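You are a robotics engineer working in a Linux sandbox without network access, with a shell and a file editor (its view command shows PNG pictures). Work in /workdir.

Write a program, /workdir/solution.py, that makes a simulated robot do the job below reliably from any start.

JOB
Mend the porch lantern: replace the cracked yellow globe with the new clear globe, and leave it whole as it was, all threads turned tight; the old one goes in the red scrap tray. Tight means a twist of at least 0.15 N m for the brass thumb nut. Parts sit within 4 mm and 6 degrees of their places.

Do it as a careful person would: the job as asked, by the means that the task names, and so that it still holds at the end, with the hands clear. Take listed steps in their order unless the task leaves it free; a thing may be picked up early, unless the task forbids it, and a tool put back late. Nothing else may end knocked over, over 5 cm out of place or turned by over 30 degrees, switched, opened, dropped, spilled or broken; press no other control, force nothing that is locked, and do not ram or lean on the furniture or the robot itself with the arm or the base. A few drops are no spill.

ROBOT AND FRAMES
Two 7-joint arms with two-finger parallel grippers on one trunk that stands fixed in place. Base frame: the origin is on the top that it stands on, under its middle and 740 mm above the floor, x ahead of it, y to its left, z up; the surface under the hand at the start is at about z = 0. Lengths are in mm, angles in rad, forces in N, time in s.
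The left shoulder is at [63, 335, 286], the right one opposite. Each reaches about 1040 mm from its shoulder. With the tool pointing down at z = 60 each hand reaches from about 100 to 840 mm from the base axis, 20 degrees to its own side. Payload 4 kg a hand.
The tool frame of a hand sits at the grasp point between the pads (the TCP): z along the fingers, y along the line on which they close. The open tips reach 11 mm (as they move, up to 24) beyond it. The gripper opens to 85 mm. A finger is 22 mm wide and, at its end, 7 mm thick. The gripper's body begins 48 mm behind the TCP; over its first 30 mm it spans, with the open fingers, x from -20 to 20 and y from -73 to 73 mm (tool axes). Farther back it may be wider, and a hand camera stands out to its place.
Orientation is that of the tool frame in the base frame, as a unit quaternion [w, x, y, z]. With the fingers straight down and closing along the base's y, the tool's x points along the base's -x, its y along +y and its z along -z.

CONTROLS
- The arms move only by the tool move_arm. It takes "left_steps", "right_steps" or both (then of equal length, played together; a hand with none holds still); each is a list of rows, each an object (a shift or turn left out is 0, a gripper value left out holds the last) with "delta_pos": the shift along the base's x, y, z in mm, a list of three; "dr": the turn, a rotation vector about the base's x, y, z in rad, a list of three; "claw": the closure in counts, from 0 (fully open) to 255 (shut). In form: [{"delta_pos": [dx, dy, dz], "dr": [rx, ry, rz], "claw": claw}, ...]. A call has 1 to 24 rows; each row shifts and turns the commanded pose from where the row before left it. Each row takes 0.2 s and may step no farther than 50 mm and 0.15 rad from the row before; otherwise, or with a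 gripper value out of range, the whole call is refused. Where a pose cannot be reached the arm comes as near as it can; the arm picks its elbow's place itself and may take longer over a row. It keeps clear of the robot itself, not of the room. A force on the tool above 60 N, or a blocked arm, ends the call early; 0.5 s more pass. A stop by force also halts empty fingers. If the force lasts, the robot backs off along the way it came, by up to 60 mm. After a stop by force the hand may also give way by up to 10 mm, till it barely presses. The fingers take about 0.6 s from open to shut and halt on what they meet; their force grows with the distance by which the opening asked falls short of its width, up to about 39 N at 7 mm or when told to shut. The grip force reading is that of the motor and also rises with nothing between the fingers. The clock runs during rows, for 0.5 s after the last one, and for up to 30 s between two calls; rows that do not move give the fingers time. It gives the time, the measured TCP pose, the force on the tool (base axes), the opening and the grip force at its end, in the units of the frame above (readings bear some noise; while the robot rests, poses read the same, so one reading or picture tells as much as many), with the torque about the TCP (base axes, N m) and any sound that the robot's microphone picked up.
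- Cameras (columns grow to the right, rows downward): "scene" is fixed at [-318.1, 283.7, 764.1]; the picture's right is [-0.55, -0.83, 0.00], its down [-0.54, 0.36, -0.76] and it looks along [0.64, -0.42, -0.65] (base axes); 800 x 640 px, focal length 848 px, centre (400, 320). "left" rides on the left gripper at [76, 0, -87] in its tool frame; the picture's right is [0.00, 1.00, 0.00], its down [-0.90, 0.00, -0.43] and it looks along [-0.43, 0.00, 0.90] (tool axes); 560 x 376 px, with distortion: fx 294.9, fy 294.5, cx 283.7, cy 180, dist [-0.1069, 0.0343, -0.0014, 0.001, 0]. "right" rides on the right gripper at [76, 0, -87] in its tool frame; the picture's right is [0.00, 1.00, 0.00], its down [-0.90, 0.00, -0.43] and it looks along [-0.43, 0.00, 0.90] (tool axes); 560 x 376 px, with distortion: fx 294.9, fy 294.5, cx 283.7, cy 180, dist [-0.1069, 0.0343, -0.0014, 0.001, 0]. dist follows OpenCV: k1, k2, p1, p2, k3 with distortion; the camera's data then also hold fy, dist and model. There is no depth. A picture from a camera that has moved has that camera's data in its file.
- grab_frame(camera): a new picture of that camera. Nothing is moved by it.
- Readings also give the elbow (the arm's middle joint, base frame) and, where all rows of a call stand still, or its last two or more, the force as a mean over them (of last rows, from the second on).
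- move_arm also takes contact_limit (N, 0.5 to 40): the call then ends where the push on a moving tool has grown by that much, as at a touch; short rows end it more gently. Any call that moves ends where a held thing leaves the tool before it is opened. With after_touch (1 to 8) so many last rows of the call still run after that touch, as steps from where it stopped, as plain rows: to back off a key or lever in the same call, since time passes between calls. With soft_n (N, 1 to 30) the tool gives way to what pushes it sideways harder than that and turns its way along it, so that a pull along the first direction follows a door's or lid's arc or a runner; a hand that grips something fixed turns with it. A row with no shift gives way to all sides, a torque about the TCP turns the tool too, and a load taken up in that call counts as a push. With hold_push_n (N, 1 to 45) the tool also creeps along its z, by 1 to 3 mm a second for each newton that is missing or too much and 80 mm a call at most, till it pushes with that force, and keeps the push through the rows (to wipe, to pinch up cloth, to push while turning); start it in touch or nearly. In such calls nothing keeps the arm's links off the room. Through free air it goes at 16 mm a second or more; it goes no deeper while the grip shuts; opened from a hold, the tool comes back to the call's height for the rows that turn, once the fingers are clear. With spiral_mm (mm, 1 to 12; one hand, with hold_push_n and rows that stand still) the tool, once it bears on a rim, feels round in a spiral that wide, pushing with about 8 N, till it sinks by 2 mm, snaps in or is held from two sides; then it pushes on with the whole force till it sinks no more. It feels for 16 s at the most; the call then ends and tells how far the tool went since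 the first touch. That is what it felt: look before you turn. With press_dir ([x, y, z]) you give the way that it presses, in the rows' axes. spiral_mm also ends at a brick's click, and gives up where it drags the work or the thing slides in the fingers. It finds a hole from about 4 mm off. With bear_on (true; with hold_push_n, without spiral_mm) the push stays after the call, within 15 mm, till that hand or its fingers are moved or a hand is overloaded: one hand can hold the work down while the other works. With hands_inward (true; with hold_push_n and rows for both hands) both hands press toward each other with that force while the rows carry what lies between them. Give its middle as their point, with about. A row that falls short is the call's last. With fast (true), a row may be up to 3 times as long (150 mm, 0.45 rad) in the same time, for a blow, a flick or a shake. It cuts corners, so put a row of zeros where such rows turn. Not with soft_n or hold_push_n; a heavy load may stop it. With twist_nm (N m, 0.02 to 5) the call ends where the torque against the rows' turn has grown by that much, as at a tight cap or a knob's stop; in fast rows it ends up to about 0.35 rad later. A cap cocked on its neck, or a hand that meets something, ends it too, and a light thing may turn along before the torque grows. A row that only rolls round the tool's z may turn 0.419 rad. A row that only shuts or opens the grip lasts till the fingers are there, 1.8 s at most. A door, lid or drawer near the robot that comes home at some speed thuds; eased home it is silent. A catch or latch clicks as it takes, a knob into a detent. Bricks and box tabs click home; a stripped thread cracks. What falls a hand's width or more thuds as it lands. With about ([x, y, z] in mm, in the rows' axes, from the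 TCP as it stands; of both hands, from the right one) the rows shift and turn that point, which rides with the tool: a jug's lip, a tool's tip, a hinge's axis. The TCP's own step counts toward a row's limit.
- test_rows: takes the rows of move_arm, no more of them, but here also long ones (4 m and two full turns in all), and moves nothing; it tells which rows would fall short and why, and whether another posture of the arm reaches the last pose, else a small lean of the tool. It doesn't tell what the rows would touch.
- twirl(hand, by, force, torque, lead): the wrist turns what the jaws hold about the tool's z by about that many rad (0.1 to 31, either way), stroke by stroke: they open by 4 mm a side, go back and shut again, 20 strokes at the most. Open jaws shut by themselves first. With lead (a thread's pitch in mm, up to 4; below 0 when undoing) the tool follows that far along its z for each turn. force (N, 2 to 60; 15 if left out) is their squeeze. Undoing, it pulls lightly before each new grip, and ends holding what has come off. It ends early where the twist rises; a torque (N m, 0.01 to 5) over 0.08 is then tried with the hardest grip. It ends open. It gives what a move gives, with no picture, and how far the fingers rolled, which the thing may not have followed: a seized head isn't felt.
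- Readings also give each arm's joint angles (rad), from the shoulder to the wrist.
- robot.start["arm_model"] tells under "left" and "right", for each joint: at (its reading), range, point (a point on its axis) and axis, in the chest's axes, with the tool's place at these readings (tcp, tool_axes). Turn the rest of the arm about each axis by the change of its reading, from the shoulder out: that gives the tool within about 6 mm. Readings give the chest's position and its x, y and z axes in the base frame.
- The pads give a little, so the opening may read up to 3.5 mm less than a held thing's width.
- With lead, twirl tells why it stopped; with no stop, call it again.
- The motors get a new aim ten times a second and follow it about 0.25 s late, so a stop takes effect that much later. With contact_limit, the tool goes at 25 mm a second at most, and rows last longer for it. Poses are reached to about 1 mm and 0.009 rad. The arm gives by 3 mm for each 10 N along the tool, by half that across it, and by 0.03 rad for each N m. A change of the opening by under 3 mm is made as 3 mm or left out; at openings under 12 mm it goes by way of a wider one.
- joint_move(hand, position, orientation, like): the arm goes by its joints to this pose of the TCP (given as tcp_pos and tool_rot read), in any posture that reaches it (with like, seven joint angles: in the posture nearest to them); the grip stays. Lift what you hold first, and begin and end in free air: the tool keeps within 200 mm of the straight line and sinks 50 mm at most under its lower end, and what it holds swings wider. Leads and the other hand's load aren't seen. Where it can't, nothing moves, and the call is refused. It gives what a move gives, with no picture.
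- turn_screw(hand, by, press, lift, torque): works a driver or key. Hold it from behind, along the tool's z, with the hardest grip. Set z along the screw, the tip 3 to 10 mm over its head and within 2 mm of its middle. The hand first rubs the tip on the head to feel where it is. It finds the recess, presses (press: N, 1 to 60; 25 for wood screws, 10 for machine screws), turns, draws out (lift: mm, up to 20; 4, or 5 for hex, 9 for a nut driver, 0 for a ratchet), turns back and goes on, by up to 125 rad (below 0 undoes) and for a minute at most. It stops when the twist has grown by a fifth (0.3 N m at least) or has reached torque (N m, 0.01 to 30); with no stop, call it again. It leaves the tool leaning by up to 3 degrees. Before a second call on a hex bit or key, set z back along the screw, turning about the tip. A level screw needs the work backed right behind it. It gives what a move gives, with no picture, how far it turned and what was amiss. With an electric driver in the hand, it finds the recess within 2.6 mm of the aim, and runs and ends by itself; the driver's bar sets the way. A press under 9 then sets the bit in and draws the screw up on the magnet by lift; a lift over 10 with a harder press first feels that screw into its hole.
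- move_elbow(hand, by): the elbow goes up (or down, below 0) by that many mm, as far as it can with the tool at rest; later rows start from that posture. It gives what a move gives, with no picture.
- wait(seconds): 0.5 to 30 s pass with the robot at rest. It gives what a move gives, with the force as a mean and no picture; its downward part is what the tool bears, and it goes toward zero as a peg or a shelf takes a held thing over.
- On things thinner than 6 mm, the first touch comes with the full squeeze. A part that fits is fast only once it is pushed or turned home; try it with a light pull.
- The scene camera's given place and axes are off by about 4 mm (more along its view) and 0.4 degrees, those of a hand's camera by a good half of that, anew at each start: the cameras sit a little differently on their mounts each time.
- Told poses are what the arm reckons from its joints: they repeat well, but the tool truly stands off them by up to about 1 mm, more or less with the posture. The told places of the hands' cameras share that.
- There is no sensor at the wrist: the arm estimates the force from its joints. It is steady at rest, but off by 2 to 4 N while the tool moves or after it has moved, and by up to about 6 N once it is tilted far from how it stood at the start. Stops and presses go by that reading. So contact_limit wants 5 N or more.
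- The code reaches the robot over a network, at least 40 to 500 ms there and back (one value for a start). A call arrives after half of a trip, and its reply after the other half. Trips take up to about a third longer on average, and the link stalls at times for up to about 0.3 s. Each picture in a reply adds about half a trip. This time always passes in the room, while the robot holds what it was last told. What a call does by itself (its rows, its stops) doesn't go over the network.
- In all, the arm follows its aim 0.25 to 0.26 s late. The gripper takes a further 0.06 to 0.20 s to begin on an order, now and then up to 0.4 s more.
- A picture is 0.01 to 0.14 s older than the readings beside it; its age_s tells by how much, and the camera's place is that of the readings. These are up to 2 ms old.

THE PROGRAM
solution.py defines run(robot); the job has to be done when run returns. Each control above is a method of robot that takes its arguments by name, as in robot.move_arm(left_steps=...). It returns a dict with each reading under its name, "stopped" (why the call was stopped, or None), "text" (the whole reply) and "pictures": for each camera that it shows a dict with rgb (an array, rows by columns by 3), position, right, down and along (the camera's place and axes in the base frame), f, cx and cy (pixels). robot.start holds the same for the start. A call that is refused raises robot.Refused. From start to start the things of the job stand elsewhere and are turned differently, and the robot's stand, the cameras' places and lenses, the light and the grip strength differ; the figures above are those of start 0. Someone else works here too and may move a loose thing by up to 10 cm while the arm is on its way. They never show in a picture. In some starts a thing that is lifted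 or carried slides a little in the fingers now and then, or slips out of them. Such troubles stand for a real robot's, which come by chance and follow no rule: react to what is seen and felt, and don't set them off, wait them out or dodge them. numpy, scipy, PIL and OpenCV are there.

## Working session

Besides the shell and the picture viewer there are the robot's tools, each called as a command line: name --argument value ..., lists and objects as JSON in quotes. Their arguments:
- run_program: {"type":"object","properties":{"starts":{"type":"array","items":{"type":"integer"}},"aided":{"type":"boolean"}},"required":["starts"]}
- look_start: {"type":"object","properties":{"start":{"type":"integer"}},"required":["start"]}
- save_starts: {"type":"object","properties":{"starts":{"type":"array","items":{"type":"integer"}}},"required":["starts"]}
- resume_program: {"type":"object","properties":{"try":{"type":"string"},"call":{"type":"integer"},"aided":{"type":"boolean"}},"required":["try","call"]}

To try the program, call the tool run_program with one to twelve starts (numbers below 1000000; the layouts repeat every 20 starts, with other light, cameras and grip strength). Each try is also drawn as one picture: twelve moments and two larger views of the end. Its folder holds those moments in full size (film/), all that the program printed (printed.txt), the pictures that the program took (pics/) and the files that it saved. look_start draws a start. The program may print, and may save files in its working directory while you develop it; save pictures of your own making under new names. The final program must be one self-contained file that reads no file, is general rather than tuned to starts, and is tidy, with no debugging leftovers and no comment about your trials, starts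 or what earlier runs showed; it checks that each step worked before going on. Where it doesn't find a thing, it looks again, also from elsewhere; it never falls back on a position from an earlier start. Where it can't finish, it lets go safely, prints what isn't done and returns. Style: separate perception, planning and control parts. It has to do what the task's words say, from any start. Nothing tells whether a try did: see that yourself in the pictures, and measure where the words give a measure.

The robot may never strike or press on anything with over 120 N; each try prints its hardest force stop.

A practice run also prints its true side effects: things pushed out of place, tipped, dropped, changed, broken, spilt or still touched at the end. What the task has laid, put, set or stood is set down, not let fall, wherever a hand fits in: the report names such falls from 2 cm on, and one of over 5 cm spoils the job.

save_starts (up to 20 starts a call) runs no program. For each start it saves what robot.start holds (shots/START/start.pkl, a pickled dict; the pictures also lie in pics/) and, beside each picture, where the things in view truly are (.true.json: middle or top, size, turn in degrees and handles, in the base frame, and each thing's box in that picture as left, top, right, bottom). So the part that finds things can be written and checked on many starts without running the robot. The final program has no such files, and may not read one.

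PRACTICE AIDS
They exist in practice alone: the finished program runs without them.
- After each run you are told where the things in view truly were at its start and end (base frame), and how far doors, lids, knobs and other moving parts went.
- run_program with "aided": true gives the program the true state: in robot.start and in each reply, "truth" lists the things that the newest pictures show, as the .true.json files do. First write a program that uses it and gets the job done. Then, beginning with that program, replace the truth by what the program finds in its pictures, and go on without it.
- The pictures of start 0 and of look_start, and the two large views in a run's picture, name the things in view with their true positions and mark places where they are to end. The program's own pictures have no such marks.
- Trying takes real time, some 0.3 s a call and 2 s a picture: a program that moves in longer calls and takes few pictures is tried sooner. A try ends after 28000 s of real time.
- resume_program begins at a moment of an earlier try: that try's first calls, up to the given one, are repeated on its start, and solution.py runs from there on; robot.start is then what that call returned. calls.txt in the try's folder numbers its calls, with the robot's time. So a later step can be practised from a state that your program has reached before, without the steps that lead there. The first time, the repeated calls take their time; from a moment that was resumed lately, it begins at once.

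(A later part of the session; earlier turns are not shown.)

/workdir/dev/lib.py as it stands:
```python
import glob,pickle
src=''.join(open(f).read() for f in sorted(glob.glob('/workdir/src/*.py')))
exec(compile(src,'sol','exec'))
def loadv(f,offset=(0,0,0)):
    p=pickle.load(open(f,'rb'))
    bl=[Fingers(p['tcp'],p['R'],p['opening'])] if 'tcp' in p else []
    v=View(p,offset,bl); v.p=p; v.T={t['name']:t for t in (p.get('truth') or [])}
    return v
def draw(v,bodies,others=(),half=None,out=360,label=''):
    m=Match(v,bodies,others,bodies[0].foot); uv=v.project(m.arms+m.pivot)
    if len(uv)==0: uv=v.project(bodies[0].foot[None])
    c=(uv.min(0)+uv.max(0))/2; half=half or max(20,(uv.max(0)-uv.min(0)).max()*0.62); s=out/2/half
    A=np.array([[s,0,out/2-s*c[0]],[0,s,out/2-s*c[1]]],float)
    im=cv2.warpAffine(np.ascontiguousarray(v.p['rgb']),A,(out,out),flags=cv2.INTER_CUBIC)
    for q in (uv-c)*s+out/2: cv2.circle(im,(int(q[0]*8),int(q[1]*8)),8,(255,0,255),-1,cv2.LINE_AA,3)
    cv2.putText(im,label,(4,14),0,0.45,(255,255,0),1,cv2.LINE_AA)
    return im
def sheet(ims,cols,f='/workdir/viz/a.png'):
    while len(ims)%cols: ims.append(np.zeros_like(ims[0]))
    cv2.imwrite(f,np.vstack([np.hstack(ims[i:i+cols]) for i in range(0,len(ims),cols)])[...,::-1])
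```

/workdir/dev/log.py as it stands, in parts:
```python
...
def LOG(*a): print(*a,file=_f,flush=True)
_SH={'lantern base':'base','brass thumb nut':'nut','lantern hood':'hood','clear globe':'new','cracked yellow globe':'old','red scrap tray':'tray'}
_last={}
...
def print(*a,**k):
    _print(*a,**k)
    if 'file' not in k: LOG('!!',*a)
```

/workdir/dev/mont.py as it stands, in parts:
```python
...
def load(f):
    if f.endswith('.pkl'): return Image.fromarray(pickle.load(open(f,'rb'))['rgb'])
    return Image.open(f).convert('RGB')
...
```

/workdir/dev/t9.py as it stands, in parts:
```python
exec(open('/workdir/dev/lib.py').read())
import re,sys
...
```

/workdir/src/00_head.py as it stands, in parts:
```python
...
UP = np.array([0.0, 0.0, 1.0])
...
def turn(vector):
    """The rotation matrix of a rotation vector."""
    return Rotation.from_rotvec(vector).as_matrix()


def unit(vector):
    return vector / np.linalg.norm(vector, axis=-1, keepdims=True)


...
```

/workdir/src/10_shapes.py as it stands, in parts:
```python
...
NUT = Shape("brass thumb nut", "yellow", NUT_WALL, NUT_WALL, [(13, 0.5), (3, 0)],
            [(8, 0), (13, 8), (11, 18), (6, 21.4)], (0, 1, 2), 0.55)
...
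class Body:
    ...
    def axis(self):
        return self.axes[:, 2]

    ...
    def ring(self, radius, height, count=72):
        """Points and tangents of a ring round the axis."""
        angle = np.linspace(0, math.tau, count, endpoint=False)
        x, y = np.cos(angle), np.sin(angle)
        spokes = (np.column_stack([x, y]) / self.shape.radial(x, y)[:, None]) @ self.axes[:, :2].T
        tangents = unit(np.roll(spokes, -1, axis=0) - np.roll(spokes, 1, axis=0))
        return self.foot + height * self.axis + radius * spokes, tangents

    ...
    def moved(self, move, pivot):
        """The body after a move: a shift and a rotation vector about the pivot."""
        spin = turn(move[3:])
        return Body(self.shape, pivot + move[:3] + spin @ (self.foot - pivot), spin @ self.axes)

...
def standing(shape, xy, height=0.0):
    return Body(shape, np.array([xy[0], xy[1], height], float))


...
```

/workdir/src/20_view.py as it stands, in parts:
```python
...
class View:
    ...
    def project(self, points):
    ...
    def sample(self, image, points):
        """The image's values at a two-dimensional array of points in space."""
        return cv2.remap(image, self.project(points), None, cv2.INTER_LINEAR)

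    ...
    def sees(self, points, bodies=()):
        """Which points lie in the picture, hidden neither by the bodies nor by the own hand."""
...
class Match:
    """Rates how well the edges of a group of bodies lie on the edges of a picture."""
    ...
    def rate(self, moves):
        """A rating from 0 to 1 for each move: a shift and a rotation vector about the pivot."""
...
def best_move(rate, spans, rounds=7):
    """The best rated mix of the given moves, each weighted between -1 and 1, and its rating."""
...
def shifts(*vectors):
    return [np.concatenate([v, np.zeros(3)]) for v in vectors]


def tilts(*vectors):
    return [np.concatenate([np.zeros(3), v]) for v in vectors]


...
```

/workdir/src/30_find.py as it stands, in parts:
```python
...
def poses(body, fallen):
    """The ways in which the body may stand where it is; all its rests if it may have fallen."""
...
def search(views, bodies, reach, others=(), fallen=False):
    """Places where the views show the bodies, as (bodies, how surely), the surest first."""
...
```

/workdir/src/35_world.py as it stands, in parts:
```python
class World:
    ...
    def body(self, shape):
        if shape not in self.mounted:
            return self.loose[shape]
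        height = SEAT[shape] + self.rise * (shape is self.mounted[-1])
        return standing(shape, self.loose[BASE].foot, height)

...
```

run_program --starts '[0,1,2,3,4,5,6,8,10,13,15,18]' --aided true

```text
start 0: the program ran to its end; ended at 1073 s after 381 calls; force stops 0; side effects: none; picture: runs/011_start0/film.png
truly, at the start (base frame, mm): lantern base middle [292.0, -40.0, 91.0], turned -109.0 degrees; clear globe middle [248.0, -177.0, 38.0], turned 119.0 degrees; lantern hood middle [293.0, -37.0, 161.0], turned -109.0 degrees; brass thumb nut middle [293.0, -38.0, 184.0], turned -109.0 degrees; cracked yellow globe middle [293.0, -38.0, 110.0], turned -109.0 degrees; scrap top [290.0, 155.0, 4.0], turned -90.0 degrees; lantern leaflet middle [545.0, -124.0, 133.0], turned -73.0 degrees; red scrap tray middle [290.0, 155.0, 15.0], turned -90.0 degrees
truly, at the end (base frame, mm): lantern base middle [292.0, -41.0, 91.0], turned -109.0 degrees; clear globe middle [248.0, -177.0, 38.0], turned 119.0 degrees; lantern reflector middle [424.0, 267.0, 10.0], turned -56.0 degrees; lantern hood middle [337.0, 373.0, 23.0], turned -22.0 degrees; brass thumb nut middle [354.0, 342.0, 11.0], turned -116.0 degrees; cracked yellow globe middle [293.0, -38.0, 110.0], turned -109.0 degrees; scrap top [290.0, 155.0, 4.0], turned -90.0 degrees
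harness drop reflector the left hand was stopped (stopped in row 3 (left hand): the held thing left the tool; the commanded pose is now the measured one)
harness drop reflector the reflector does not stay where it is seen
harness drop hood the hood lies upside down
harness trouble the hood lies upside down
harness trouble the hood lies upside down
harness trouble the hood lies upside down
harness drop brass thumb nut no hand gets at the brass thumb nut
harness show brass thumb nut the brass thumb nut is nowhere to be seen
harness trouble the brass thumb nut is nowhere to be seen
harness trouble the brass thumb nut is nowhere to be seen
harness trouble the brass thumb nut is nowhere to be seen
harness drop brass thumb nut the brass thumb nut is nowhere to be seen
harness show brass thumb nut the brass thumb nut is nowhere to be seen
harness trouble the brass thumb nut is nowhere to be seen
harness trouble the brass thumb nut is nowhere to be seen
harness trouble the brass thumb nut is nowhere to be seen

start 1: the program ran to its end; ended at 682 s after 305 calls; force stops 0; side effects: none; picture: runs/011_start1/film.png
truly, at the start (base frame, mm): lantern base middle [189.0, -52.0, 91.0], turned -74.0 degrees; clear globe middle [312.0, 24.0, 38.0], turned 178.0 degrees; lantern hood middle [188.0, -49.0, 161.0], turned -74.0 degrees; brass thumb nut middle [188.0, -49.0, 184.0], turned -74.0 degrees; scrap top [290.0, 155.0, 4.0], turned -90.0 degrees; lantern leaflet middle [564.0, 45.0, 133.0], turned -96.0 degrees; red scrap tray middle [290.0, 155.0, 15.0], turned -90.0 degrees
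truly, at the end (base frame, mm): lantern base middle [189.0, -53.0, 91.0], turned -74.0 degrees; clear globe middle [312.0, 24.0, 38.0], turned 178.0 degrees; lantern reflector middle [382.0, -123.0, 10.0], turned -61.0 degrees; lantern hood middle [340.0, 340.0, 13.0], turned -17.0 degrees; brass thumb nut middle [288.0, -166.0, 11.0], turned -104.0 degrees; cracked yellow globe middle [188.0, -50.0, 110.0], turned -74.0 degrees; scrap top [290.0, 155.0, 4.0], turned -90.0 degrees
harness drop reflector the left hand was stopped (stopped in row 3 (left hand): the held thing left the tool; the commanded pose is now the measured one)
harness drop reflector the reflector does not stay where it is seen
harness trouble the reflector does not stay where it is seen

start 2: the program ran to its end; ended at 1122 s after 581 calls; force stops 0; side effects: none; picture: runs/011_start2/film.png
truly, at the start (base frame, mm): lantern base middle [259.0, -42.0, 91.0], turned -116.0 degrees; clear globe middle [193.0, -197.0, 38.0], turned 62.0 degrees; lantern hood middle [260.0, -39.0, 161.0], turned -116.0 degrees; brass thumb nut middle [260.0, -39.0, 184.0], turned -116.0 degrees; cracked yellow globe middle [260.0, -39.0, 110.0], turned -116.0 degrees; scrap top [290.0, 155.0, 4.0], turned -90.0 degrees; lantern leaflet middle [592.0, 4.0, 133.0], turned -88.0 degrees; red scrap tray middle [290.0, 155.0, 15.0], turned -90.0 degrees
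truly, at the end (base frame, mm): lantern base middle [259.0, -42.0, 91.0], turned -116.0 degrees; clear globe middle [193.0, -197.0, 38.0], turned 62.0 degrees; lantern reflector middle [396.0, -203.0, 10.0], turned -74.0 degrees; lantern hood middle [361.0, 342.0, 13.0], turned -53.0 degrees; brass thumb nut middle [379.0, -358.0, 11.0], turned -112.0 degrees; cracked yellow globe middle [260.0, -39.0, 110.0], turned -116.0 degrees; scrap top [290.0, 155.0, 4.0], turned -90.0 degrees
harness trouble the reflector is not seen where it was put
harness drop brass thumb nut the brass thumb nut does not stay where it is seen
harness trouble the brass thumb nut does not stay where it is seen
harness trouble the brass thumb nut does not stay where it is seen
harness trouble the brass thumb nut does not stay where it is seen
harness drop brass thumb nut the brass thumb nut does not stay where it is seen
harness trouble the brass thumb nut does not stay where it is seen
harness trouble the brass thumb nut does not stay where it is seen
harness trouble the brass thumb nut does not stay where it is seen

start 3: the program ran to its end; ended at 1515 s after 546 calls; force stops 0; side effects: none; picture: runs/011_start3/film.png
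truly, at the start (base frame, mm): lantern base middle [261.0, -42.0, 91.0], turned 94.0 degrees; clear globe middle [128.0, 125.0, 38.0], turned 21.0 degrees; lantern hood middle [261.0, -45.0, 161.0], turned 94.0 degrees; brass thumb nut middle [261.0, -45.0, 184.0], turned 94.0 degrees; cracked yellow globe middle [261.0, -45.0, 110.0], turned 94.0 degrees; scrap top [68.0, -140.0, 4.0], turned 97.0 degrees
truly, at the end (base frame, mm): lantern base middle [261.0, -42.0, 91.0], turned 95.0 degrees; clear globe middle [128.0, 125.0, 38.0], turned 21.0 degrees; lantern reflector middle [331.0, -217.0, 10.0], turned 93.0 degrees; lantern hood middle [342.0, 235.0, 13.0], turned 137.0 degrees; brass thumb nut middle [382.0, 96.0, 11.0], turned -43.0 degrees; cracked yellow globe middle [262.0, -44.0, 110.0], turned 94.0 degrees; scrap top [68.0, -140.0, 4.0], turned 97.0 degrees
harness trouble the left hand has no room there
harness trouble the brass thumb nut is not seen where it was put
harness trouble the brass thumb nut is nowhere to be seen
harness tip reflector the fingers did not close on the reflector
harness drop brass thumb nut no hand gets at the brass thumb nut
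harness show brass thumb nut the brass thumb nut is nowhere to be seen
harness trouble the brass thumb nut is nowhere to be seen
harness trouble the brass thumb nut is nowhere to be seen
harness trouble the brass thumb nut is nowhere to be seen
harness drop brass thumb nut the brass thumb nut is nowhere to be seen
harness show brass thumb nut the brass thumb nut is nowhere to be seen
harness trouble the brass thumb nut is nowhere to be seen
harness trouble the brass thumb nut is nowhere to be seen
harness trouble the brass thumb nut is nowhere to be seen

start 4: the program ran to its end; ended at 624 s after 334 calls; force stops 0; side effects: none; picture: runs/011_start4/film.png
truly, at the start (base frame, mm): lantern base middle [289.0, -114.0, 91.0], turned -124.0 degrees; clear globe middle [32.0, -92.0, 38.0], turned 1.0 degrees; lantern hood middle [291.0, -111.0, 161.0], turned -124.0 degrees; brass thumb nut middle [291.0, -111.0, 184.0], turned -124.0 degrees; cracked yellow globe middle [291.0, -111.0, 110.0], turned -124.0 degrees; scrap top [240.0, 105.0, 4.0], turned -90.0 degrees; lantern leaflet middle [563.0, -28.0, 133.0], turned -91.0 degrees
truly, at the end (base frame, mm): lantern base middle [290.0, -114.0, 91.0], turned -122.0 degrees; clear globe middle [32.0, -92.0, 38.0], turned 1.0 degrees; lantern reflector middle [283.0, -510.0, 10.0], turned 164.0 degrees; lantern hood middle [347.0, -369.0, 13.0], turned 179.0 degrees; brass thumb nut middle [226.0, -337.0, 13.0], turned -74.0 degrees; cracked yellow globe middle [292.0, -112.0, 110.0], turned -123.0 degrees; scrap top [240.0, 105.0, 4.0], turned -90.0 degrees
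harness trouble the reflector does not stay where it is seen
harness drop reflector the reflector does not stay where it is seen
harness trouble the reflector does not stay where it is seen

start 5: the program ran to its end; ended at 1206 s after 497 calls; force stops 0; side effects: none; picture: runs/011_start5/film.png
truly, at the start (base frame, mm): lantern base middle [318.0, -113.0, 91.0], turned -79.0 degrees; clear globe middle [147.0, -64.0, 38.0], turned 69.0 degrees; lantern hood middle [317.0, -110.0, 161.0], turned -79.0 degrees; brass thumb nut middle [317.0, -110.0, 184.0], turned -79.0 degrees; cracked yellow globe middle [317.0, -110.0, 110.0], turned -79.0 degrees; scrap top [290.0, 155.0, 4.0], turned -90.0 degrees; lantern leaflet middle [574.0, -19.0, 133.0], turned -95.0 degrees; red scrap tray middle [290.0, 155.0, 15.0], turned -90.0 degrees
truly, at the end (base frame, mm): lantern base middle [318.0, -112.0, 91.0], turned -79.0 degrees; clear globe middle [147.0, -64.0, 38.0], turned 69.0 degrees; lantern reflector middle [357.0, -428.0, 10.0], turned -138.0 degrees; lantern hood middle [357.0, -288.0, 13.0], turned -109.0 degrees; brass thumb nut middle [185.0, -492.0, 11.0], turned 20.0 degrees; cracked yellow globe middle [317.0, -109.0, 110.0], turned -79.0 degrees; scrap top [291.0, 156.0, 4.0], turned -90.0 degrees
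harness tip brass thumb nut the brass thumb nut is not seen where it was put
harness trouble the right hand did not get to [102. 152. 355.]
also the right hand did not get to [108. 154. 355.]
harness trouble the right hand did not get to [109. 153. 355.]
also the right hand did not get to [109. 154. 355.]
harness trouble the right hand did not get to [108. 154. 355.]
also the right hand did not get to [108. 154. 355.]
harness tip reflector the reflector does not stay where it is seen
harness drop brass thumb nut the brass thumb nut does not stay where it is seen
harness trouble the brass thumb nut does not stay where it is seen
harness trouble the brass thumb nut does not stay where it is seen
harness trouble no hand gets at the brass thumb nut
harness drop brass thumb nut no hand gets at the brass thumb nut
harness trouble no hand gets at the brass thumb nut
harness trouble no hand gets at the brass thumb nut
harness trouble no hand gets at the brass thumb nut

start 6: the program ran to its end; ended at 918 s after 329 calls; force stops 0; side effects: none; picture: runs/011_start6/film.png
truly, at the start (base frame, mm): lantern base middle [331.0, 40.0, 91.0], turned -114.0 degrees; clear globe middle [254.0, -126.0, 38.0], turned -82.0 degrees; lantern hood middle [332.0, 43.0, 161.0], turned -114.0 degrees; brass thumb nut middle [332.0, 43.0, 184.0], turned -114.0 degrees; cracked yellow globe middle [332.0, 43.0, 110.0], turned -114.0 degrees; scrap top [290.0, 255.0, 4.0], turned -90.0 degrees; lantern leaflet middle [575.0, 54.0, 133.0], turned -91.0 degrees; red scrap tray middle [290.0, 255.0, 15.0], turned -90.0 degrees
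truly, at the end (base frame, mm): lantern base middle [331.0, 39.0, 91.0], turned -89.0 degrees; clear globe middle [254.0, -126.0, 38.0], turned -82.0 degrees; lantern reflector middle [385.0, 367.0, 10.0], turned 3.0 degrees; lantern hood middle [346.0, -123.0, 13.0], turned 68.0 degrees; brass thumb nut middle [314.0, 381.0, 11.0], turned 29.0 degrees; cracked yellow globe middle [331.0, 42.0, 110.0], turned -90.0 degrees; scrap top [290.0, 255.0, 4.0], turned -90.0 degrees
Trying again: the left hand was stopped (stopped in row 3 (left hand): the held thing left the tool; the commanded pose is now the measured one).
harness drop brass thumb nut the left hand was stopped (stopped in row 4 (left hand): the held thing left the tool; the commanded pose is now the measured one)

start 8: the program ran to its end; ended at 587 s after 259 calls; force stops 0; side effects: none; picture: runs/011_start8/film.png
truly, at the start (base frame, mm): lantern base middle [372.0, -41.0, 91.0], turned -122.0 degrees; clear globe middle [181.0, -29.0, 38.0], turned -53.0 degrees; lantern hood middle [374.0, -39.0, 161.0], turned -122.0 degrees; brass thumb nut middle [374.0, -39.0, 184.0], turned -122.0 degrees; cracked yellow globe middle [374.0, -39.0, 110.0], turned -122.0 degrees; scrap top [290.0, 155.0, 4.0], turned -90.0 degrees; red scrap tray middle [290.0, 155.0, 15.0], turned -90.0 degrees; lantern leaflet middle [613.0, -47.0, 133.0], turned -93.0 degrees
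truly, at the end (base frame, mm): lantern base middle [372.0, -41.0, 91.0], turned -122.0 degrees; clear globe middle [181.0, -29.0, 38.0], turned -53.0 degrees; lantern reflector middle [106.0, 110.0, 10.0], turned -73.0 degrees; lantern hood middle [373.0, -340.0, 13.0], turned -167.0 degrees; brass thumb nut middle [428.0, -85.0, 11.0], turned -8.0 degrees; cracked yellow globe middle [373.0, -39.0, 110.0], turned -121.0 degrees; scrap top [290.0, 155.0, 4.0], turned -90.0 degrees
harness tip brass thumb nut the right hand was stopped (stopped in row 4 (right hand): the held thing left the tool; the commanded pose is now the measured one)
harness tip reflector the fingers did not close on the reflector
harness trouble no hand gets at the brass thumb nut
harness trouble no hand gets at the brass thumb nut
harness trouble no hand gets at the brass thumb nut

start 10: the program ran to its end; ended at 808 s after 402 calls; force stops 0; side effects: none; picture: runs/011_start10/film.png
truly, at the start (base frame, mm): lantern base middle [270.0, -26.0, 91.0], turned -69.0 degrees; clear globe middle [136.0, -93.0, 38.0], turned -130.0 degrees; lantern hood middle [268.0, -23.0, 161.0], turned -69.0 degrees; brass thumb nut middle [268.0, -23.0, 184.0], turned -69.0 degrees; scrap top [290.0, 155.0, 4.0], turned -90.0 degrees; red scrap tray middle [290.0, 155.0, 15.0], turned -90.0 degrees; lantern leaflet middle [568.0, -16.0, 133.0], turned -83.0 degrees
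truly, at the end (base frame, mm): lantern base middle [270.0, -26.0, 91.0], turned -69.0 degrees; clear globe middle [136.0, -93.0, 38.0], turned -130.0 degrees; lantern reflector middle [406.0, -207.0, 10.0], turned -47.0 degrees; lantern hood middle [339.0, 312.0, 13.0], turned -26.0 degrees; brass thumb nut middle [412.0, 439.0, 13.0], turned -167.0 degrees; cracked yellow globe middle [269.0, -23.0, 110.0], turned -69.0 degrees; scrap top [290.0, 155.0, 4.0], turned -90.0 degrees
harness drop reflector the reflector does not stay where it is seen
harness trouble the reflector does not stay where it is seen
harness trouble the brass thumb nut does not stay where it is seen
harness drop brass thumb nut the brass thumb nut does not stay where it is seen
harness trouble the brass thumb nut does not stay where it is seen

start 13: the program ran to its end; ended at 756 s after 360 calls; force stops 0; side effects: none; picture: runs/011_start13/film.png
truly, at the start (base frame, mm): lantern base middle [184.0, -35.0, 91.0], turned -48.0 degrees; clear globe middle [348.0, -81.0, 38.0], turned -133.0 degrees; lantern hood middle [182.0, -33.0, 161.0], turned -48.0 degrees; brass thumb nut middle [182.0, -33.0, 184.0], turned -48.0 degrees; cracked yellow globe middle [182.0, -33.0, 110.0], turned -48.0 degrees; scrap top [290.0, 205.0, 4.0], turned -90.0 degrees; lantern leaflet middle [547.0, -78.0, 133.0], turned -88.0 degrees; red scrap tray middle [290.0, 205.0, 15.0], turned -90.0 degrees
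truly, at the end (base frame, mm): lantern base middle [184.0, -36.0, 91.0], turned -48.0 degrees; clear globe middle [348.0, -81.0, 38.0], turned -133.0 degrees; lantern reflector middle [391.0, 217.0, 10.0], turned 22.0 degrees; lantern hood middle [337.0, 313.0, 28.0], turned 28.0 degrees; brass thumb nut middle [222.0, -214.0, 13.0], turned 74.0 degrees; cracked yellow globe middle [182.0, -34.0, 110.0], turned -48.0 degrees; scrap top [290.0, 205.0, 4.0], turned -90.0 degrees
harness trouble the hood lies upside down
harness trouble the hood lies upside down
harness trouble the hood lies upside down
harness trouble the brass thumb nut does not stay where it is seen
harness drop brass thumb nut the brass thumb nut does not stay where it is seen
harness trouble the brass thumb nut does not stay where it is seen

start 15: the program ran to its end; ended at 820 s after 385 calls; force stops 0; side effects: none; picture: runs/011_start15/film.png
truly, at the start (base frame, mm): lantern base middle [219.0, -9.0, 91.0], turned -81.0 degrees; clear globe middle [211.0, -146.0, 38.0], turned -86.0 degrees; lantern hood middle [219.0, -6.0, 161.0], turned -81.0 degrees; brass thumb nut middle [219.0, -6.0, 184.0], turned -81.0 degrees; cracked yellow globe middle [219.0, -6.0, 110.0], turned -81.0 degrees; scrap top [290.0, 155.0, 4.0], turned -90.0 degrees; lantern leaflet middle [588.0, -70.0, 133.0], turned -72.0 degrees; red scrap tray middle [290.0, 155.0, 15.0], turned -90.0 degrees
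truly, at the end (base frame, mm): lantern base middle [220.0, -9.0, 91.0], turned -81.0 degrees; clear globe middle [211.0, -146.0, 38.0], turned -86.0 degrees; lantern reflector middle [378.0, 429.0, 10.0], turned -44.0 degrees; lantern hood middle [360.0, -125.0, 13.0], turned -88.0 degrees; brass thumb nut middle [123.0, 235.0, 13.0], turned 134.0 degrees; cracked yellow globe middle [220.0, -6.0, 110.0], turned -81.0 degrees; scrap top [290.0, 155.0, 4.0], turned -90.0 degrees
harness tip brass thumb nut the left hand was stopped (stopped in row 3 (left hand): the held thing left the tool; the commanded pose is now the measured one)
harness tip reflector the reflector is not seen where it was put
harness trouble the reflector is not seen where it was put
harness trouble the reflector does not stay where it is seen
harness drop brass thumb nut the right hand has no room there

start 18: the program ran to its end; ended at 856 s after 433 calls; force stops 0; side effects: none; picture: runs/011_start18/film.png
truly, at the start (base frame, mm): lantern base middle [277.0, -30.0, 91.0], turned -117.0 degrees; clear globe middle [320.0, -162.0, 38.0], turned 88.0 degrees; lantern hood middle [278.0, -28.0, 161.0], turned -117.0 degrees; brass thumb nut middle [278.0, -28.0, 184.0], turned -117.0 degrees; cracked yellow globe middle [278.0, -28.0, 110.0], turned -117.0 degrees; scrap top [240.0, 205.0, 4.0], turned -90.0 degrees; lantern leaflet middle [534.0, 82.0, 133.0], turned -77.0 degrees; red scrap tray middle [240.0, 205.0, 15.0], turned -90.0 degrees
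truly, at the end (base frame, mm): lantern base middle [277.0, -30.0, 91.0], turned -116.0 degrees; clear globe middle [320.0, -162.0, 38.0], turned 88.0 degrees; lantern reflector middle [442.0, -275.0, 10.0], turned -101.0 degrees; lantern hood middle [340.0, 393.0, 13.0], turned -48.0 degrees; brass thumb nut middle [478.0, 430.0, 13.0], turned -118.0 degrees; cracked yellow globe middle [279.0, -27.0, 110.0], turned -116.0 degrees; scrap top [240.0, 205.0, 4.0], turned -90.0 degrees
harness tip brass thumb nut the brass thumb nut is not seen where it was put
harness trouble the fingers did not close on the brass thumb nut
harness trouble the fingers did not close on the brass thumb nut
harness trouble the fingers did not close on the brass thumb nut
harness tip reflector the reflector is not seen where it was put
harness trouble the reflector is not seen where it was put
harness drop brass thumb nut the brass thumb nut does not stay where it is seen
harness drop brass thumb nut the brass thumb nut does not stay where it is seen
harness trouble the brass thumb nut does not stay where it is seen
```

```bash
cd /workdir; cat > dev/drops.py <<'E'
import glob,re,sys
for d in sorted(glob.glob('/workdir/runs/%s_*'%sys.argv[1]),key=lambda d:int(d.split('start')[1])):
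    L=open(d+'/log.txt').read().split('\n'); print('--',d[-7:],[l for l in L if l.startswith('KIND')],[l.split()[-1] for l in L if l.startswith('== DONE')])
    for i,l in enumerate(L):
        if l.startswith('DROP') or ('left the tool' in l and l.startswith('#')):
            key={'reflector':'reflector','hood':'hood','brass':'nut','clear':'new'}[l.split()[1]] if l.startswith('DROP') else '(nut|hood|reflector)'
            nxt=next((re.search(key+r'\[\S+',m)[0] for m in L[i+1:i+25] if re.search(key+r'\[\S+',m)),None)
            print('  ',i,l[:60],'->',nxt)
E
python3 dev/drops.py 011
```

```text
-- _start0 ['KIND 0'] ['878', '987', '1087']
   132 #112 267s lm [433.4,261.7,63.5] h-0.18 F[1,-0,0] T0.05 o0.0/ -> reflector[424,267,10]/-56/0
   157 DROP hood from [351.7,442.7,283.3] speed 25 -> hood[337,373,23]/-22/12
-- _start1 ['KIND 0'] ['900', '1021', '1136']
   133 #113 301s lm [388.1,-130.4,62.6] h-2.20 F[1,2,-0] T-0.12 o0. -> reflector[382,-123,10]/-61/0
   158 DROP hood from [349.2,350.2,295.7] speed 0 -> hood[345,334,13]/-9/0
   245 DROP hood from [345.2,334.4,244.7] speed 0 -> hood[340,340,13]/-17/0
   270 DROP brass thumb nut from [307.7,-190.3,211.2] speed 0 -> nut[289,-170,11]/-105/0
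   317 DROP brass thumb nut from [288.4,-170.5,214.2] speed 0 -> nut[288,-166,11]/-104/0
-- _start2 ['KIND 1'] ['897', '998', '1095']
-- _start3 ['KIND 1'] ['904', '999', '1108']
-- _start4 ['KIND 0'] ['852', '947', '1039']
   135 DROP reflector from [272.2,-513.2,197.0] speed 0 -> reflector[280,-507,10]/167/0
   196 DROP hood from [354.2,-394.7,310.4] speed 0 -> hood[351,-394,13]/-177/0
   288 DROP hood from [352.0,-395.0,222.0] speed 10 -> hood[347,-369,13]/179/0
   314 DROP brass thumb nut from [352.2,-293.9,240.4] speed 0 -> nut[208,-518,13]/70/90
   370 DROP brass thumb nut from [221.3,-522.7,166.8] speed 25 -> nut[226,-337,13]/-74/90
-- _start5 ['KIND 1'] ['858', '961', '1045']
-- _start6 ['KIND 0'] ['1733', '1887', '2012']
   55 #49 201s lm [332.0,43.3,355.6] h1.88 F[0,1,0] T-0.02 o0.0/34 -> hood[332,42,161]/-113/0
   179 DROP reflector from [434.1,421.5,234.1] speed 25 -> reflector[399,372,10]/-11/0
   217 DROP hood from [390.3,-199.4,298.0] speed 10 -> hood[377,-177,13]/81/0
   264 DROP reflector from [399.5,372.1,267.6] speed 10 -> reflector[385,367,10]/3/0
   290 DROP hood from [375.3,-178.4,314.0] speed 25 -> hood[346,-123,13]/68/0
   315 DROP brass thumb nut from [332.8,440.8,178.5] speed 10 -> nut[321,394,11]/-80/0
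   364 #304 840s lm [320.5,393.9,210.5] h0.25 F[0,1,-1] T-0.13 o0.0 -> nut[314,381,11]/29/162
-- _start8 ['KIND 1'] ['843', '923', '995']
   135 #116 266s rm [366.5,-232.7,206.2] h2.28 t27 F[-0,-0,-1] T0.0 -> nut[456,-137,11]/163/0
   217 DROP brass thumb nut from [454.5,-137.9,274.7] speed 10 -> nut[510,49,13]/-124/90
   257 DROP brass thumb nut from [499.7,51.8,189.5] speed 25 -> nut[428,-85,11]/-8/0
-- start10 ['KIND 0'] ['870', '967', '1059']
   150 DROP reflector from [408.1,-242.2,237.4] speed 10 -> reflector[406,-207,10]/-47/0
   176 DROP hood from [349.2,336.4,261.6] speed 10 -> hood[339,312,13]/-16/0
   270 DROP hood from [337.9,312.4,216.2] speed 0 -> hood[339,312,13]/-26/0
   296 DROP brass thumb nut from [307.3,-203.2,180.7] speed 10 -> nut[334,-196,11]/-120/180
-- start13 ['KIND 0'] ['886', '982', '1089']
   135 DROP reflector from [443.0,285.2,189.9] speed 25 -> reflector[404,234,10]/18/0
   161 DROP hood from [342.1,384.9,200.4] speed 25 -> hood[344,342,13]/32/0
   187 DROP reflector from [404.2,233.7,273.0] speed 10 -> reflector[391,217,10]/22/0
   214 DROP hood from [343.5,341.6,195.9] speed 25 -> hood[337,313,28]/28/20
   248 DROP brass thumb nut from [221.0,-213.4,169.6] speed 25 -> nut[271,-152,11]/41/167
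-- start15 ['KIND 1'] ['904', '1003', '1132']
   137 #117 288s lm [336.7,363.8,57.3] h1.84 t27 F[-2,-0,-3] T-0.10 -> nut[340,353,11]/-153/0
   339 DROP brass thumb nut from [340.1,353.4,312.6] speed 0 -> nut[123,235,13]/134/90
-- start18 ['KIND 1'] ['858', '965', '1063']
```

```bash
cd /workdir && cat > dev/seg.sh <<'E'
#!/bin/bash
# seg.sh run/start from to [grep]
sed -n "$2,$3p" /workdir/runs/${1/\//_start}/log.txt | grep -E "${4:-.}" | sed -E 's/ F\[/ [/; s/ T-?[0-9.]+ / /; s/ q-?[0-9.]+,-?[0-9.]+ e[0-9]+//; s/brass thumb //g; s/ [0-9]+s / /; s/  *$//' | cut -c1-${W:-150}
E
chmod +x dev/seg.sh; sed -i "s/'brass thumb nut':'nut'/'lantern reflector':'refl','brass thumb nut':'nut'/" dev/log.py; for s in 2 3 5 18; do echo "--- $s"; grep -n "KIND\|SHOW\|RIGHTED\|!!" runs/011_start$s/log.txt | cut -c1-110 | head -14; done; dev/seg.sh 011/2 112 265 "HOLD|STANCE|see|nut\[|TOUCH|RIGHT|SHOW|search|!!"
```

```text
--- 2
121:KIND 1
162:SHOW brass thumb nut [371.8,-359.1,13.0] (1, -1.839195290551082)
213:RIGHTED nut True
214:SHOW brass thumb nut [377.6,-362.0,10.5] None
268:SHOW reflector [378.5,-194.3,10.0] None
323:!! harness trouble the reflector is not seen where it was put
333:RIGHTED reflector True
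360:!! harness drop brass thumb nut the brass thumb nut does not stay where it is seen
362:SHOW brass thumb nut [377.4,-358.5,11.0] None
416:!! harness trouble the brass thumb nut does not stay where it is seen
448:!! harness trouble the brass thumb nut does not stay where it is seen
483:!! harness trouble the brass thumb nut does not stay where it is seen
487:RIGHTED brass thumb nut False
515:!! harness drop brass thumb nut the brass thumb nut does not stay where it is seen
--- 3
121:KIND 1
150:SHOW brass thumb nut [381.2,103.5,13.0] (1, 1.620034250933706)
205:!! harness trouble the left hand has no room there
254:!! harness trouble the brass thumb nut is not seen where it was put
286:!! harness trouble the brass thumb nut is nowhere to be seen
288:RIGHTED nut False
294:SHOW brass thumb nut [230.9,57.8,13.0] None
330:!! harness tip reflector the fingers did not close on the reflector
334:SHOW reflector [362.2,-203.5,10.0] None
355:RIGHTED reflector True
356:!! harness drop brass thumb nut no hand gets at the brass thumb nut
388:!! harness show brass thumb nut the brass thumb nut is nowhere to be seen
418:!! harness trouble the brass thumb nut is nowhere to be seen
448:!! harness trouble the brass thumb nut is nowhere to be seen
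--- 5
121:KIND 1
163:!! harness tip brass thumb nut the brass thumb nut is not seen where it was put
172:SHOW brass thumb nut [160.0,172.2,13.0] (1, -2.8324173576700318)
221:!! harness trouble the right hand did not get to [102. 152. 355.]
229:!! also the right hand did not get to [108. 154. 355.]
237:!! harness trouble the right hand did not get to [109. 153. 355.]
245:!! also the right hand did not get to [109. 154. 355.]
253:!! harness trouble the right hand did not get to [108. 154. 355.]
261:!! also the right hand did not get to [108. 154. 355.]
262:RIGHTED nut False
273:SHOW brass thumb nut [276.4,-403.7,11.0] None
363:!! harness tip reflector the reflector does not stay where it is seen
372:SHOW reflector [354.7,-423.0,10.0] None
393:RIGHTED reflector True
--- 18
121:KIND 1
149:!! harness tip brass thumb nut the brass thumb nut is not seen where it was put
158:SHOW brass thumb nut [482.2,431.7,13.0] (1, -0.5094804424697049)
188:!! harness trouble the fingers did not close on the brass thumb nut
204:!! harness trouble the fingers did not close on the brass thumb nut
221:!! harness trouble the fingers did not close on the brass thumb nut
225:RIGHTED nut False
226:SHOW brass thumb nut [481.8,428.4,13.0] None
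283:!! harness tip reflector the reflector is not seen where it was put
292:SHOW reflector [443.0,-278.7,10.0] None
340:!! harness trouble the reflector is not seen where it was put
350:RIGHTED reflector True
377:!! harness drop brass thumb nut the brass thumb nut does not stay where it is seen
379:SHOW brass thumb nut [479.3,428.9,10.5] None
#98 lm [439.7,-259.2,33.6] h-0.50 [0,-1,1] o25.2/28 co=6.0 r5 TOUCH
  see reflector [439.7,-259.4,0.0] 0.85
  see lantern [259.8,-40.4,0.0] 0.66
  STANCE [259.8,-40.4,250.0] h1.41 l0.00 c0.0
  see lantern [259.7,-40.4,0.0] 0.68
  see nut [357.0,-199.9,-0.5] 0.81
  STANCE [366.4,-206.2,29.9] h-0.59 l-0.50 c2.7
  see nut [358.5,-198.8,-0.5] 0.72
  HOLD [5.2,0.0,32.7] lean -0.50
  STANCE [384.4,-339.1,24.1] h-1.84 l1.07 c5.9
#130 Pr nut[379,-358,345]/165/90
#132 rm [384.8,-339.2,22.5] h-1.85 t50 [-5,2,-4] o26.0/29 co=6.0 r4 TOUCH
#136 Pr nut[375,-357,13]/165/90
  see nut [371.8,-359.1,13.0] 0.43 Q1 y-1.88
  search nut [('[367.0,-356.0]', 1, 0.38)]
SHOW nut [371.8,-359.1,13.0] (1, -1.839195290551082)
  RIGHT nut Q 1
  see nut [370.7,-358.3,13.0] 0.66 Q1 y-2.09
  STANCE [366.6,-370.4,28.4] h-1.89 l-0.50 c3.2
  see nut [371.8,-362.4,13.0] 0.58 Q1 y-1.85
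  HOLD [-13.4,0.0,25.2] lean 1.07
  STANCE [383.2,-343.4,23.4] h-1.84 l1.07 c5.0
#181 Pr nut[379,-359,336]/-112/179
#183 rm [382.7,-343.5,30.2] h-1.84 t50 [-5,2,-3] o25.6/29 co=6.0 r3 TOUCH
#184 rm [382.7,-343.4,30.2] h-1.84 t50 [-5,2,-3] o25.6/29 co=6.0 r2 TOUCH
#188 Pr nut[379,-358,11]/-112/180
  see nut [377.6,-362.0,-0.5] 0.52
  search nut [('[378.0,-362.0]', 0, 0.52)]
  RIGHT nut Q 0
RIGHTED nut True
SHOW nut [377.6,-362.0,10.5] None
  see reflector [437.9,-258.9,0.0] 0.90
  STANCE [441.0,-271.0,24.9] h-1.31 l-0.70 c1.0
  see reflector [439.4,-257.5,0.0] 0.89
  HOLD [6.6,0.0,27.8] lean -0.70
  STANCE [385.9,-196.1,34.4] h1.94 l1.20 c2.2
#241 rm [386.0,-196.3,31.6] h1.93 t53 [-4,3,1] o57.6/28 co=6.0 r4 TOUCH
```

```bash
cd /workdir && cat > dev/ds.py <<'E'
# dataset of views of resting parts: (file, name, centre, yaw, tilt)
import glob,pickle,re,math,sys,numpy as np
KEY={'nut':'brass thumb nut','lantern reflector':'lantern reflector','refl':'lantern reflector','hood':'lantern hood','new':'clear globe'}
D=[]
for d in sorted(glob.glob('/workdir/runs/01[01]_*'))+sorted(glob.glob('/workdir/runs/009_*')):
    T={}
    for l in open(d+'/log.txt'):
        m=re.match(r'#(\d+) P([lrs])',l)
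        if not m: continue
        for k,c,y,t in re.findall(r'(nut|lantern reflector|refl|hood|new)(\[\S+\])/(-?\d+)/(\d+)',l): T[KEY[k]]=(eval(c),int(y),int(t))
        f=d+'/p%03d.pkl'%int(m[1]); p=pickle.load(open(f,'rb')); now={t['name'] for t in p['truth'] or []}
        for n,(c,y,t) in T.items():
            if c[2]<45 and (n in now or not now): D.append(dict(f=f,name=n,c=np.array(c,float),yaw=y,tilt=t,stale=not now,tcp=p.get('tcp'),opening=p.get('opening'),all={k:v for k,v in T.items()}))
pickle.dump(D,open('/workdir/dev/ds.pkl','wb')); print(len(D))
E
python3 dev/ds.py; cat > dev/t16.py <<'E'
exec(open('/workdir/dev/lib.py').read())
D=[d for d in pickle.load(open('/workdir/dev/ds.pkl','rb')) if d['name']=='brass thumb nut' and d['tcp'] is not None and math.dist(d['tcp'][:2],d['c'][:2])<45 and 60<d['tcp'][2]<150 and d['opening']>40]
from collections import Counter
print(Counter((round(d['tilt']/90),d['stale']) for d in D))
ims=[]
for q,n in ((1,48),(2,16),(0,16)):
    S=[d for d in D if round(d['tilt']/90)==q]; seen=Counter(); k=[]
    for d in S:
        key=(d['f'][:-9],tuple(d['c']//8)); seen[key]+=1
        if seen[key]<=(5 if q==1 else 2): k.append(d)
    for d in k[:n]:
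        v=loadv(d['f']); u=v.project(d['c'][None])[0]; A=np.array([[2,0,75-2*u[0]],[0,2,75-2*u[1]]],float)
        im=cv2.warpAffine(np.ascontiguousarray(v.p['rgb']),A,(150,150),flags=cv2.INTER_CUBIC); cv2.putText(im,'%s Q%d'%(d['f'][23:-4].replace('/p',':'),q),(2,12),0,0.4,(255,255,0),1,cv2.LINE_AA); ims.append(im)
sheet(ims,10)
E
python3 dev/t16.py
```

```text
6224
Counter({(1, False): 73, (0, False): 64, (2, False): 40, (2, True): 12})
```

View /workdir/viz/a.png

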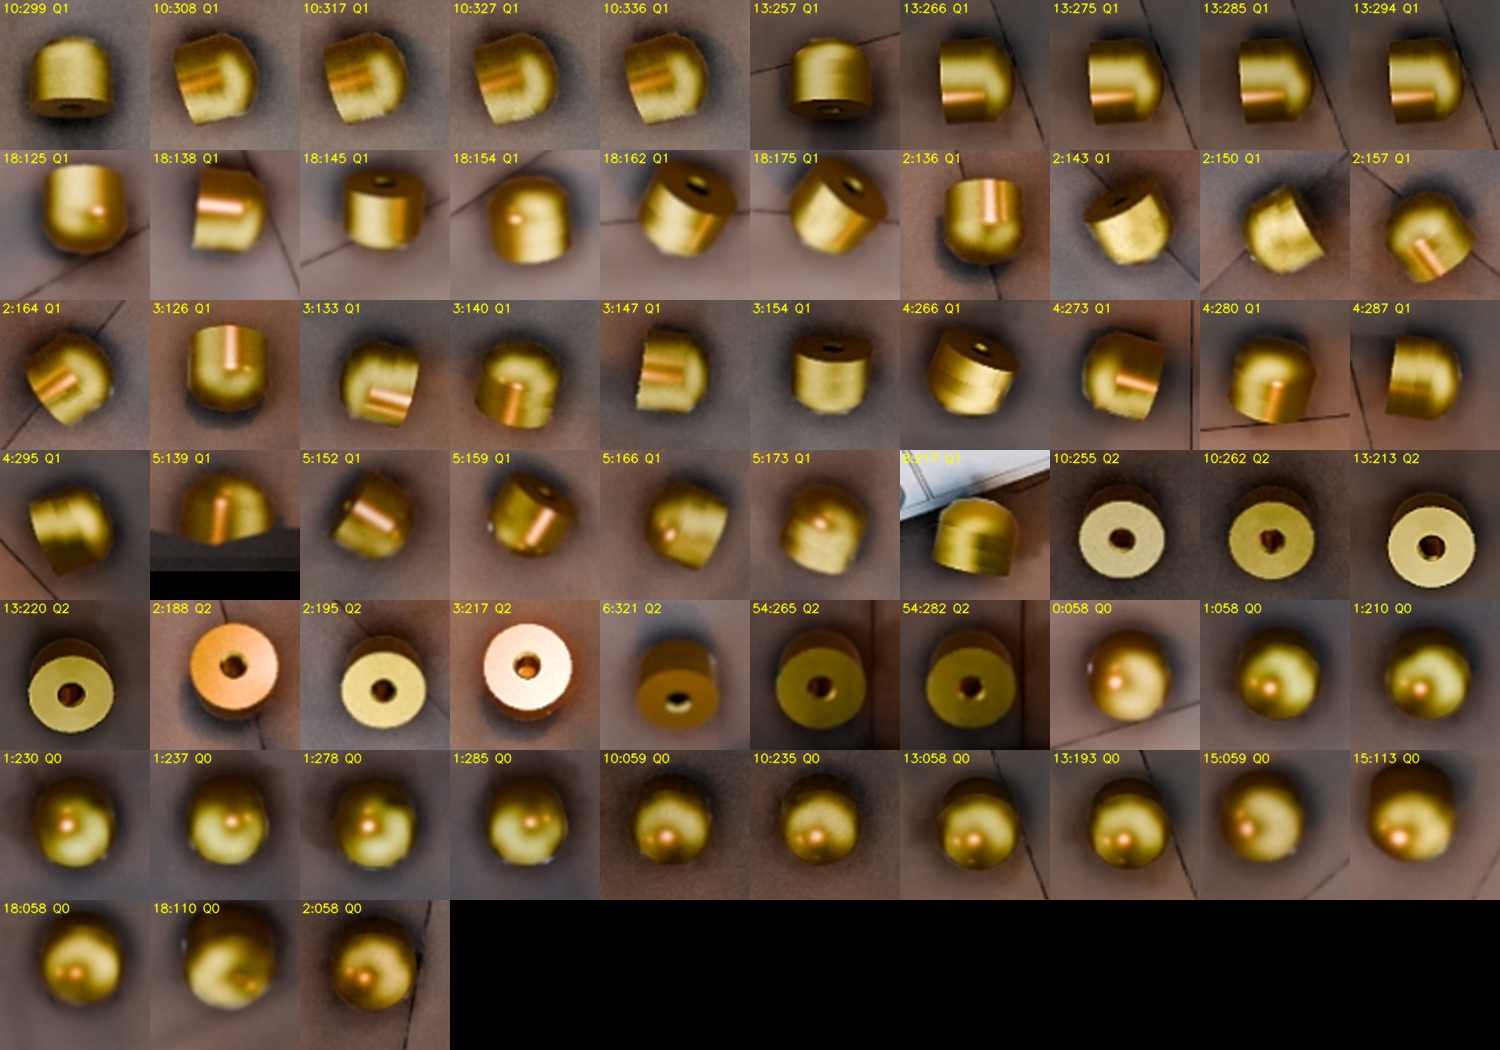

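```bash
cd /workdir && cat > dev/t17.py <<'E'
exec(open('/workdir/dev/lib.py').read())
import sys,time
from collections import Counter
far=len(sys.argv)>1
D=[d for d in pickle.load(open('/workdir/dev/ds.pkl','rb')) if d['name']=='brass thumb nut' and d['tcp'] is not None and math.dist(d['tcp'][:2],d['c'][:2])<45 and (d['tcp'][2]>250 if far else 60<d['tcp'][2]<150) and d['opening']>40]
seen=Counter(); K=[]
for d in D:
    key=(d['f'][:-9],tuple(d['c']//8),round(d['tilt']/90),round(math.atan2(*pickle.load(open(d['f'],'rb'))['R'][:2,0])/0.5)); seen[key]+=1
    if seen[key]==1: K.append(d)
def gleam(view,body):
    prof=np.array([(0,0),(3,0),(3.01,0),*body.shape.profile,(0,22)],float)
    run=np.concatenate([[0],np.cumsum(np.linalg.norm(np.diff(prof,axis=0),axis=1))]); m=np.arange(0.7,run[-1],1.4)
    at=lambda m:np.column_stack([np.interp(m,run,c) for c in prof.T])
    rz,t=at(m),unit(at(m+0.6)-at(m-0.6)); P=[];N=[];H=[]
    for (r,z),(dr,dz) in zip(rz,t):
        pts,_=body.ring(r,z,int(6+3*r)); sp=unit(pts-body.foot-z*body.axis); P.append(pts); N.append(sp*dz-body.axis*dr); H+=[r<3 and z<1]*len(pts)
    P,N,H=np.vstack(P),np.vstack(N),np.array(H); V=unit(view.eye-P); f=(N*V).sum(1)
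    b=np.clip(((2*f[:,None]*N-V)[:,2]+0.1)/0.7,0,1)*~H; ok=(f>0.25)&view.sees(P)
    return P[ok],b[ok],f[ok]*(1+5*H[ok])
def corr(view,P,b,w,moves,pivot):
    I=view.sample(view.rgb[...,1].copy(),(P-pivot)@turn(moves[:,3:]).transpose(0,2,1)+moves[:,None,:3]+pivot)
    w=w/w.sum(); I=I-(I@w)[:,None]; b=b-b@w
    return (I@(w*b))/np.sqrt((I*I)@w*((b*b)@w)+1e-6)
R=[]
for d in K:
    p=pickle.load(open(d['f'],'rb')); v=loadv(d['f'],p['offset']); row=[]
    for b in poses(standing(NUT,d['c']+[2,-2,0]),True):
        spans=np.array(shifts([8,0,0],[0,8,0])+(tilts(UP*0.45) if b.quarters==1 else []))
        for scale in (1,0.2):
            M=Match(v,[b],(),b.middle,b.quarters<2); G=gleam(v,b)
            if len(G[0])<20: break
            mv,r=best_move(lambda m:M.rate(m)+0.5*corr(v,*G,m,M.pivot),spans*scale,5); e=M.rate(mv[None])[0]; c=corr(v,*G,mv[None],M.pivot)[0]; b=b.moved(mv,M.pivot)
        else: row.append((b,e,c))
    R.append((d,row))
pickle.dump([(d,[(b.quarters,b.middle,math.degrees(math.atan2(b.axis[1],b.axis[0])),e,c) for b,e,c in row]) for d,row in R],open('/tmp/t17%s.pkl'%('f' if far else ''),'wb'))
E
cat > dev/t17b.py <<'E'
import pickle,sys,numpy as np,math
R=pickle.load(open('/tmp/t17%s.pkl'%(sys.argv[1] if len(sys.argv)>1 else ''),'rb'))
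for w in (0,0.25,0.5,1,100):
    C=np.zeros((3,3),int); E=[];Y=[]
    for d,row in R:
        if not row: continue
        b=max(row,key=lambda h:h[3]+w*h[4]); q=round(d['tilt']/90); C[q,b[0]]+=1; E.append(math.dist(b[1][:2],d['c'][:2]))
        if q==b[0]==1: Y.append(abs((b[2]-d['yaw'])%180-90))
    print(w,C.tolist(),'err',np.percentile(E,[50,90,100]).round(1),'yaw',np.percentile(Y,[50,90,100]).round())
for d,row in R:
    if not row: continue
    S=[max([h for h in row if h[0]==q] or [(q,0,0,0,0)],key=lambda h:h[3]+0.5*h[4]) for q in range(3)]; s=[h[3]+0.5*h[4] for h in S]; q=round(d['tilt']/90)
    if s[q]<max(np.delete(s,q))+0.03: print(d['f'][23:-4],'Q',q,d['tilt'],[(round(float(h[3]),2),round(float(h[4]),2)) for h in S])
E
(python3 dev/t17.py & python3 dev/t17.py far; wait); python3 dev/t17b.py; python3 dev/t17b.py f | head -5
```

```text
Still running in the background as job /tmp/bash_jobs.1000/6e0c014c37bf (pid 5315).
```

```bash
cat /tmp/bash_jobs.1000/6e0c014c37bf/stdout /tmp/bash_jobs.1000/6e0c014c37bf/stderr | tail -50
```

```text
0 [[45, 1, 0], [1, 35, 0], [1, 0, 17]] err [1.2 3.3 9.3] yaw [ 2. 43. 89.]
0.25 [[45, 1, 0], [1, 35, 0], [0, 1, 17]] err [ 1.2  2.8 12.5] yaw [ 2.  4. 88.]
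0.5 [[45, 1, 0], [1, 35, 0], [0, 1, 17]] err [ 1.2  3.3 12.5] yaw [ 2.  5. 88.]
1 [[41, 5, 0], [0, 36, 0], [0, 0, 18]] err [ 1.3  4.8 12.5] yaw [ 2. 71. 89.]
100 [[0, 46, 0], [0, 36, 0], [0, 0, 18]] err [ 3.5  5.9 12.5] yaw [ 4. 88. 89.]
10/p361 Q 1 90 [(0.71, 0.86), (0.68, 0.92), (0.34, 0.48)]
6/p321 Q 2 162 [(0.72, 0.44), (0.7, 0.5), (0.52, 0.79)]
40/p236 Q 0 0 [(0.14, 0.47), (0.17, 0.83), (0.18, 0.68)]
0 [[48, 3, 1], [46, 9, 0], [0, 0, 21]] err [ 1.7  3.4 13.8] yaw [12. 72. 83.]
0.25 [[47, 4, 1], [42, 13, 0], [0, 0, 21]] err [ 1.8  3.4 13.8] yaw [12. 80. 90.]
0.5 [[47, 4, 1], [29, 26, 0], [0, 0, 21]] err [ 1.8  4.1 13.8] yaw [ 5. 54. 90.]
1 [[46, 6, 0], [14, 41, 0], [0, 0, 21]] err [ 1.8  4.4 14.9] yaw [ 6. 57. 90.]
100 [[0, 52, 0], [0, 55, 0], [0, 0, 21]] err [ 3.   5.2 14.8] yaw [ 7. 61. 84.]
```

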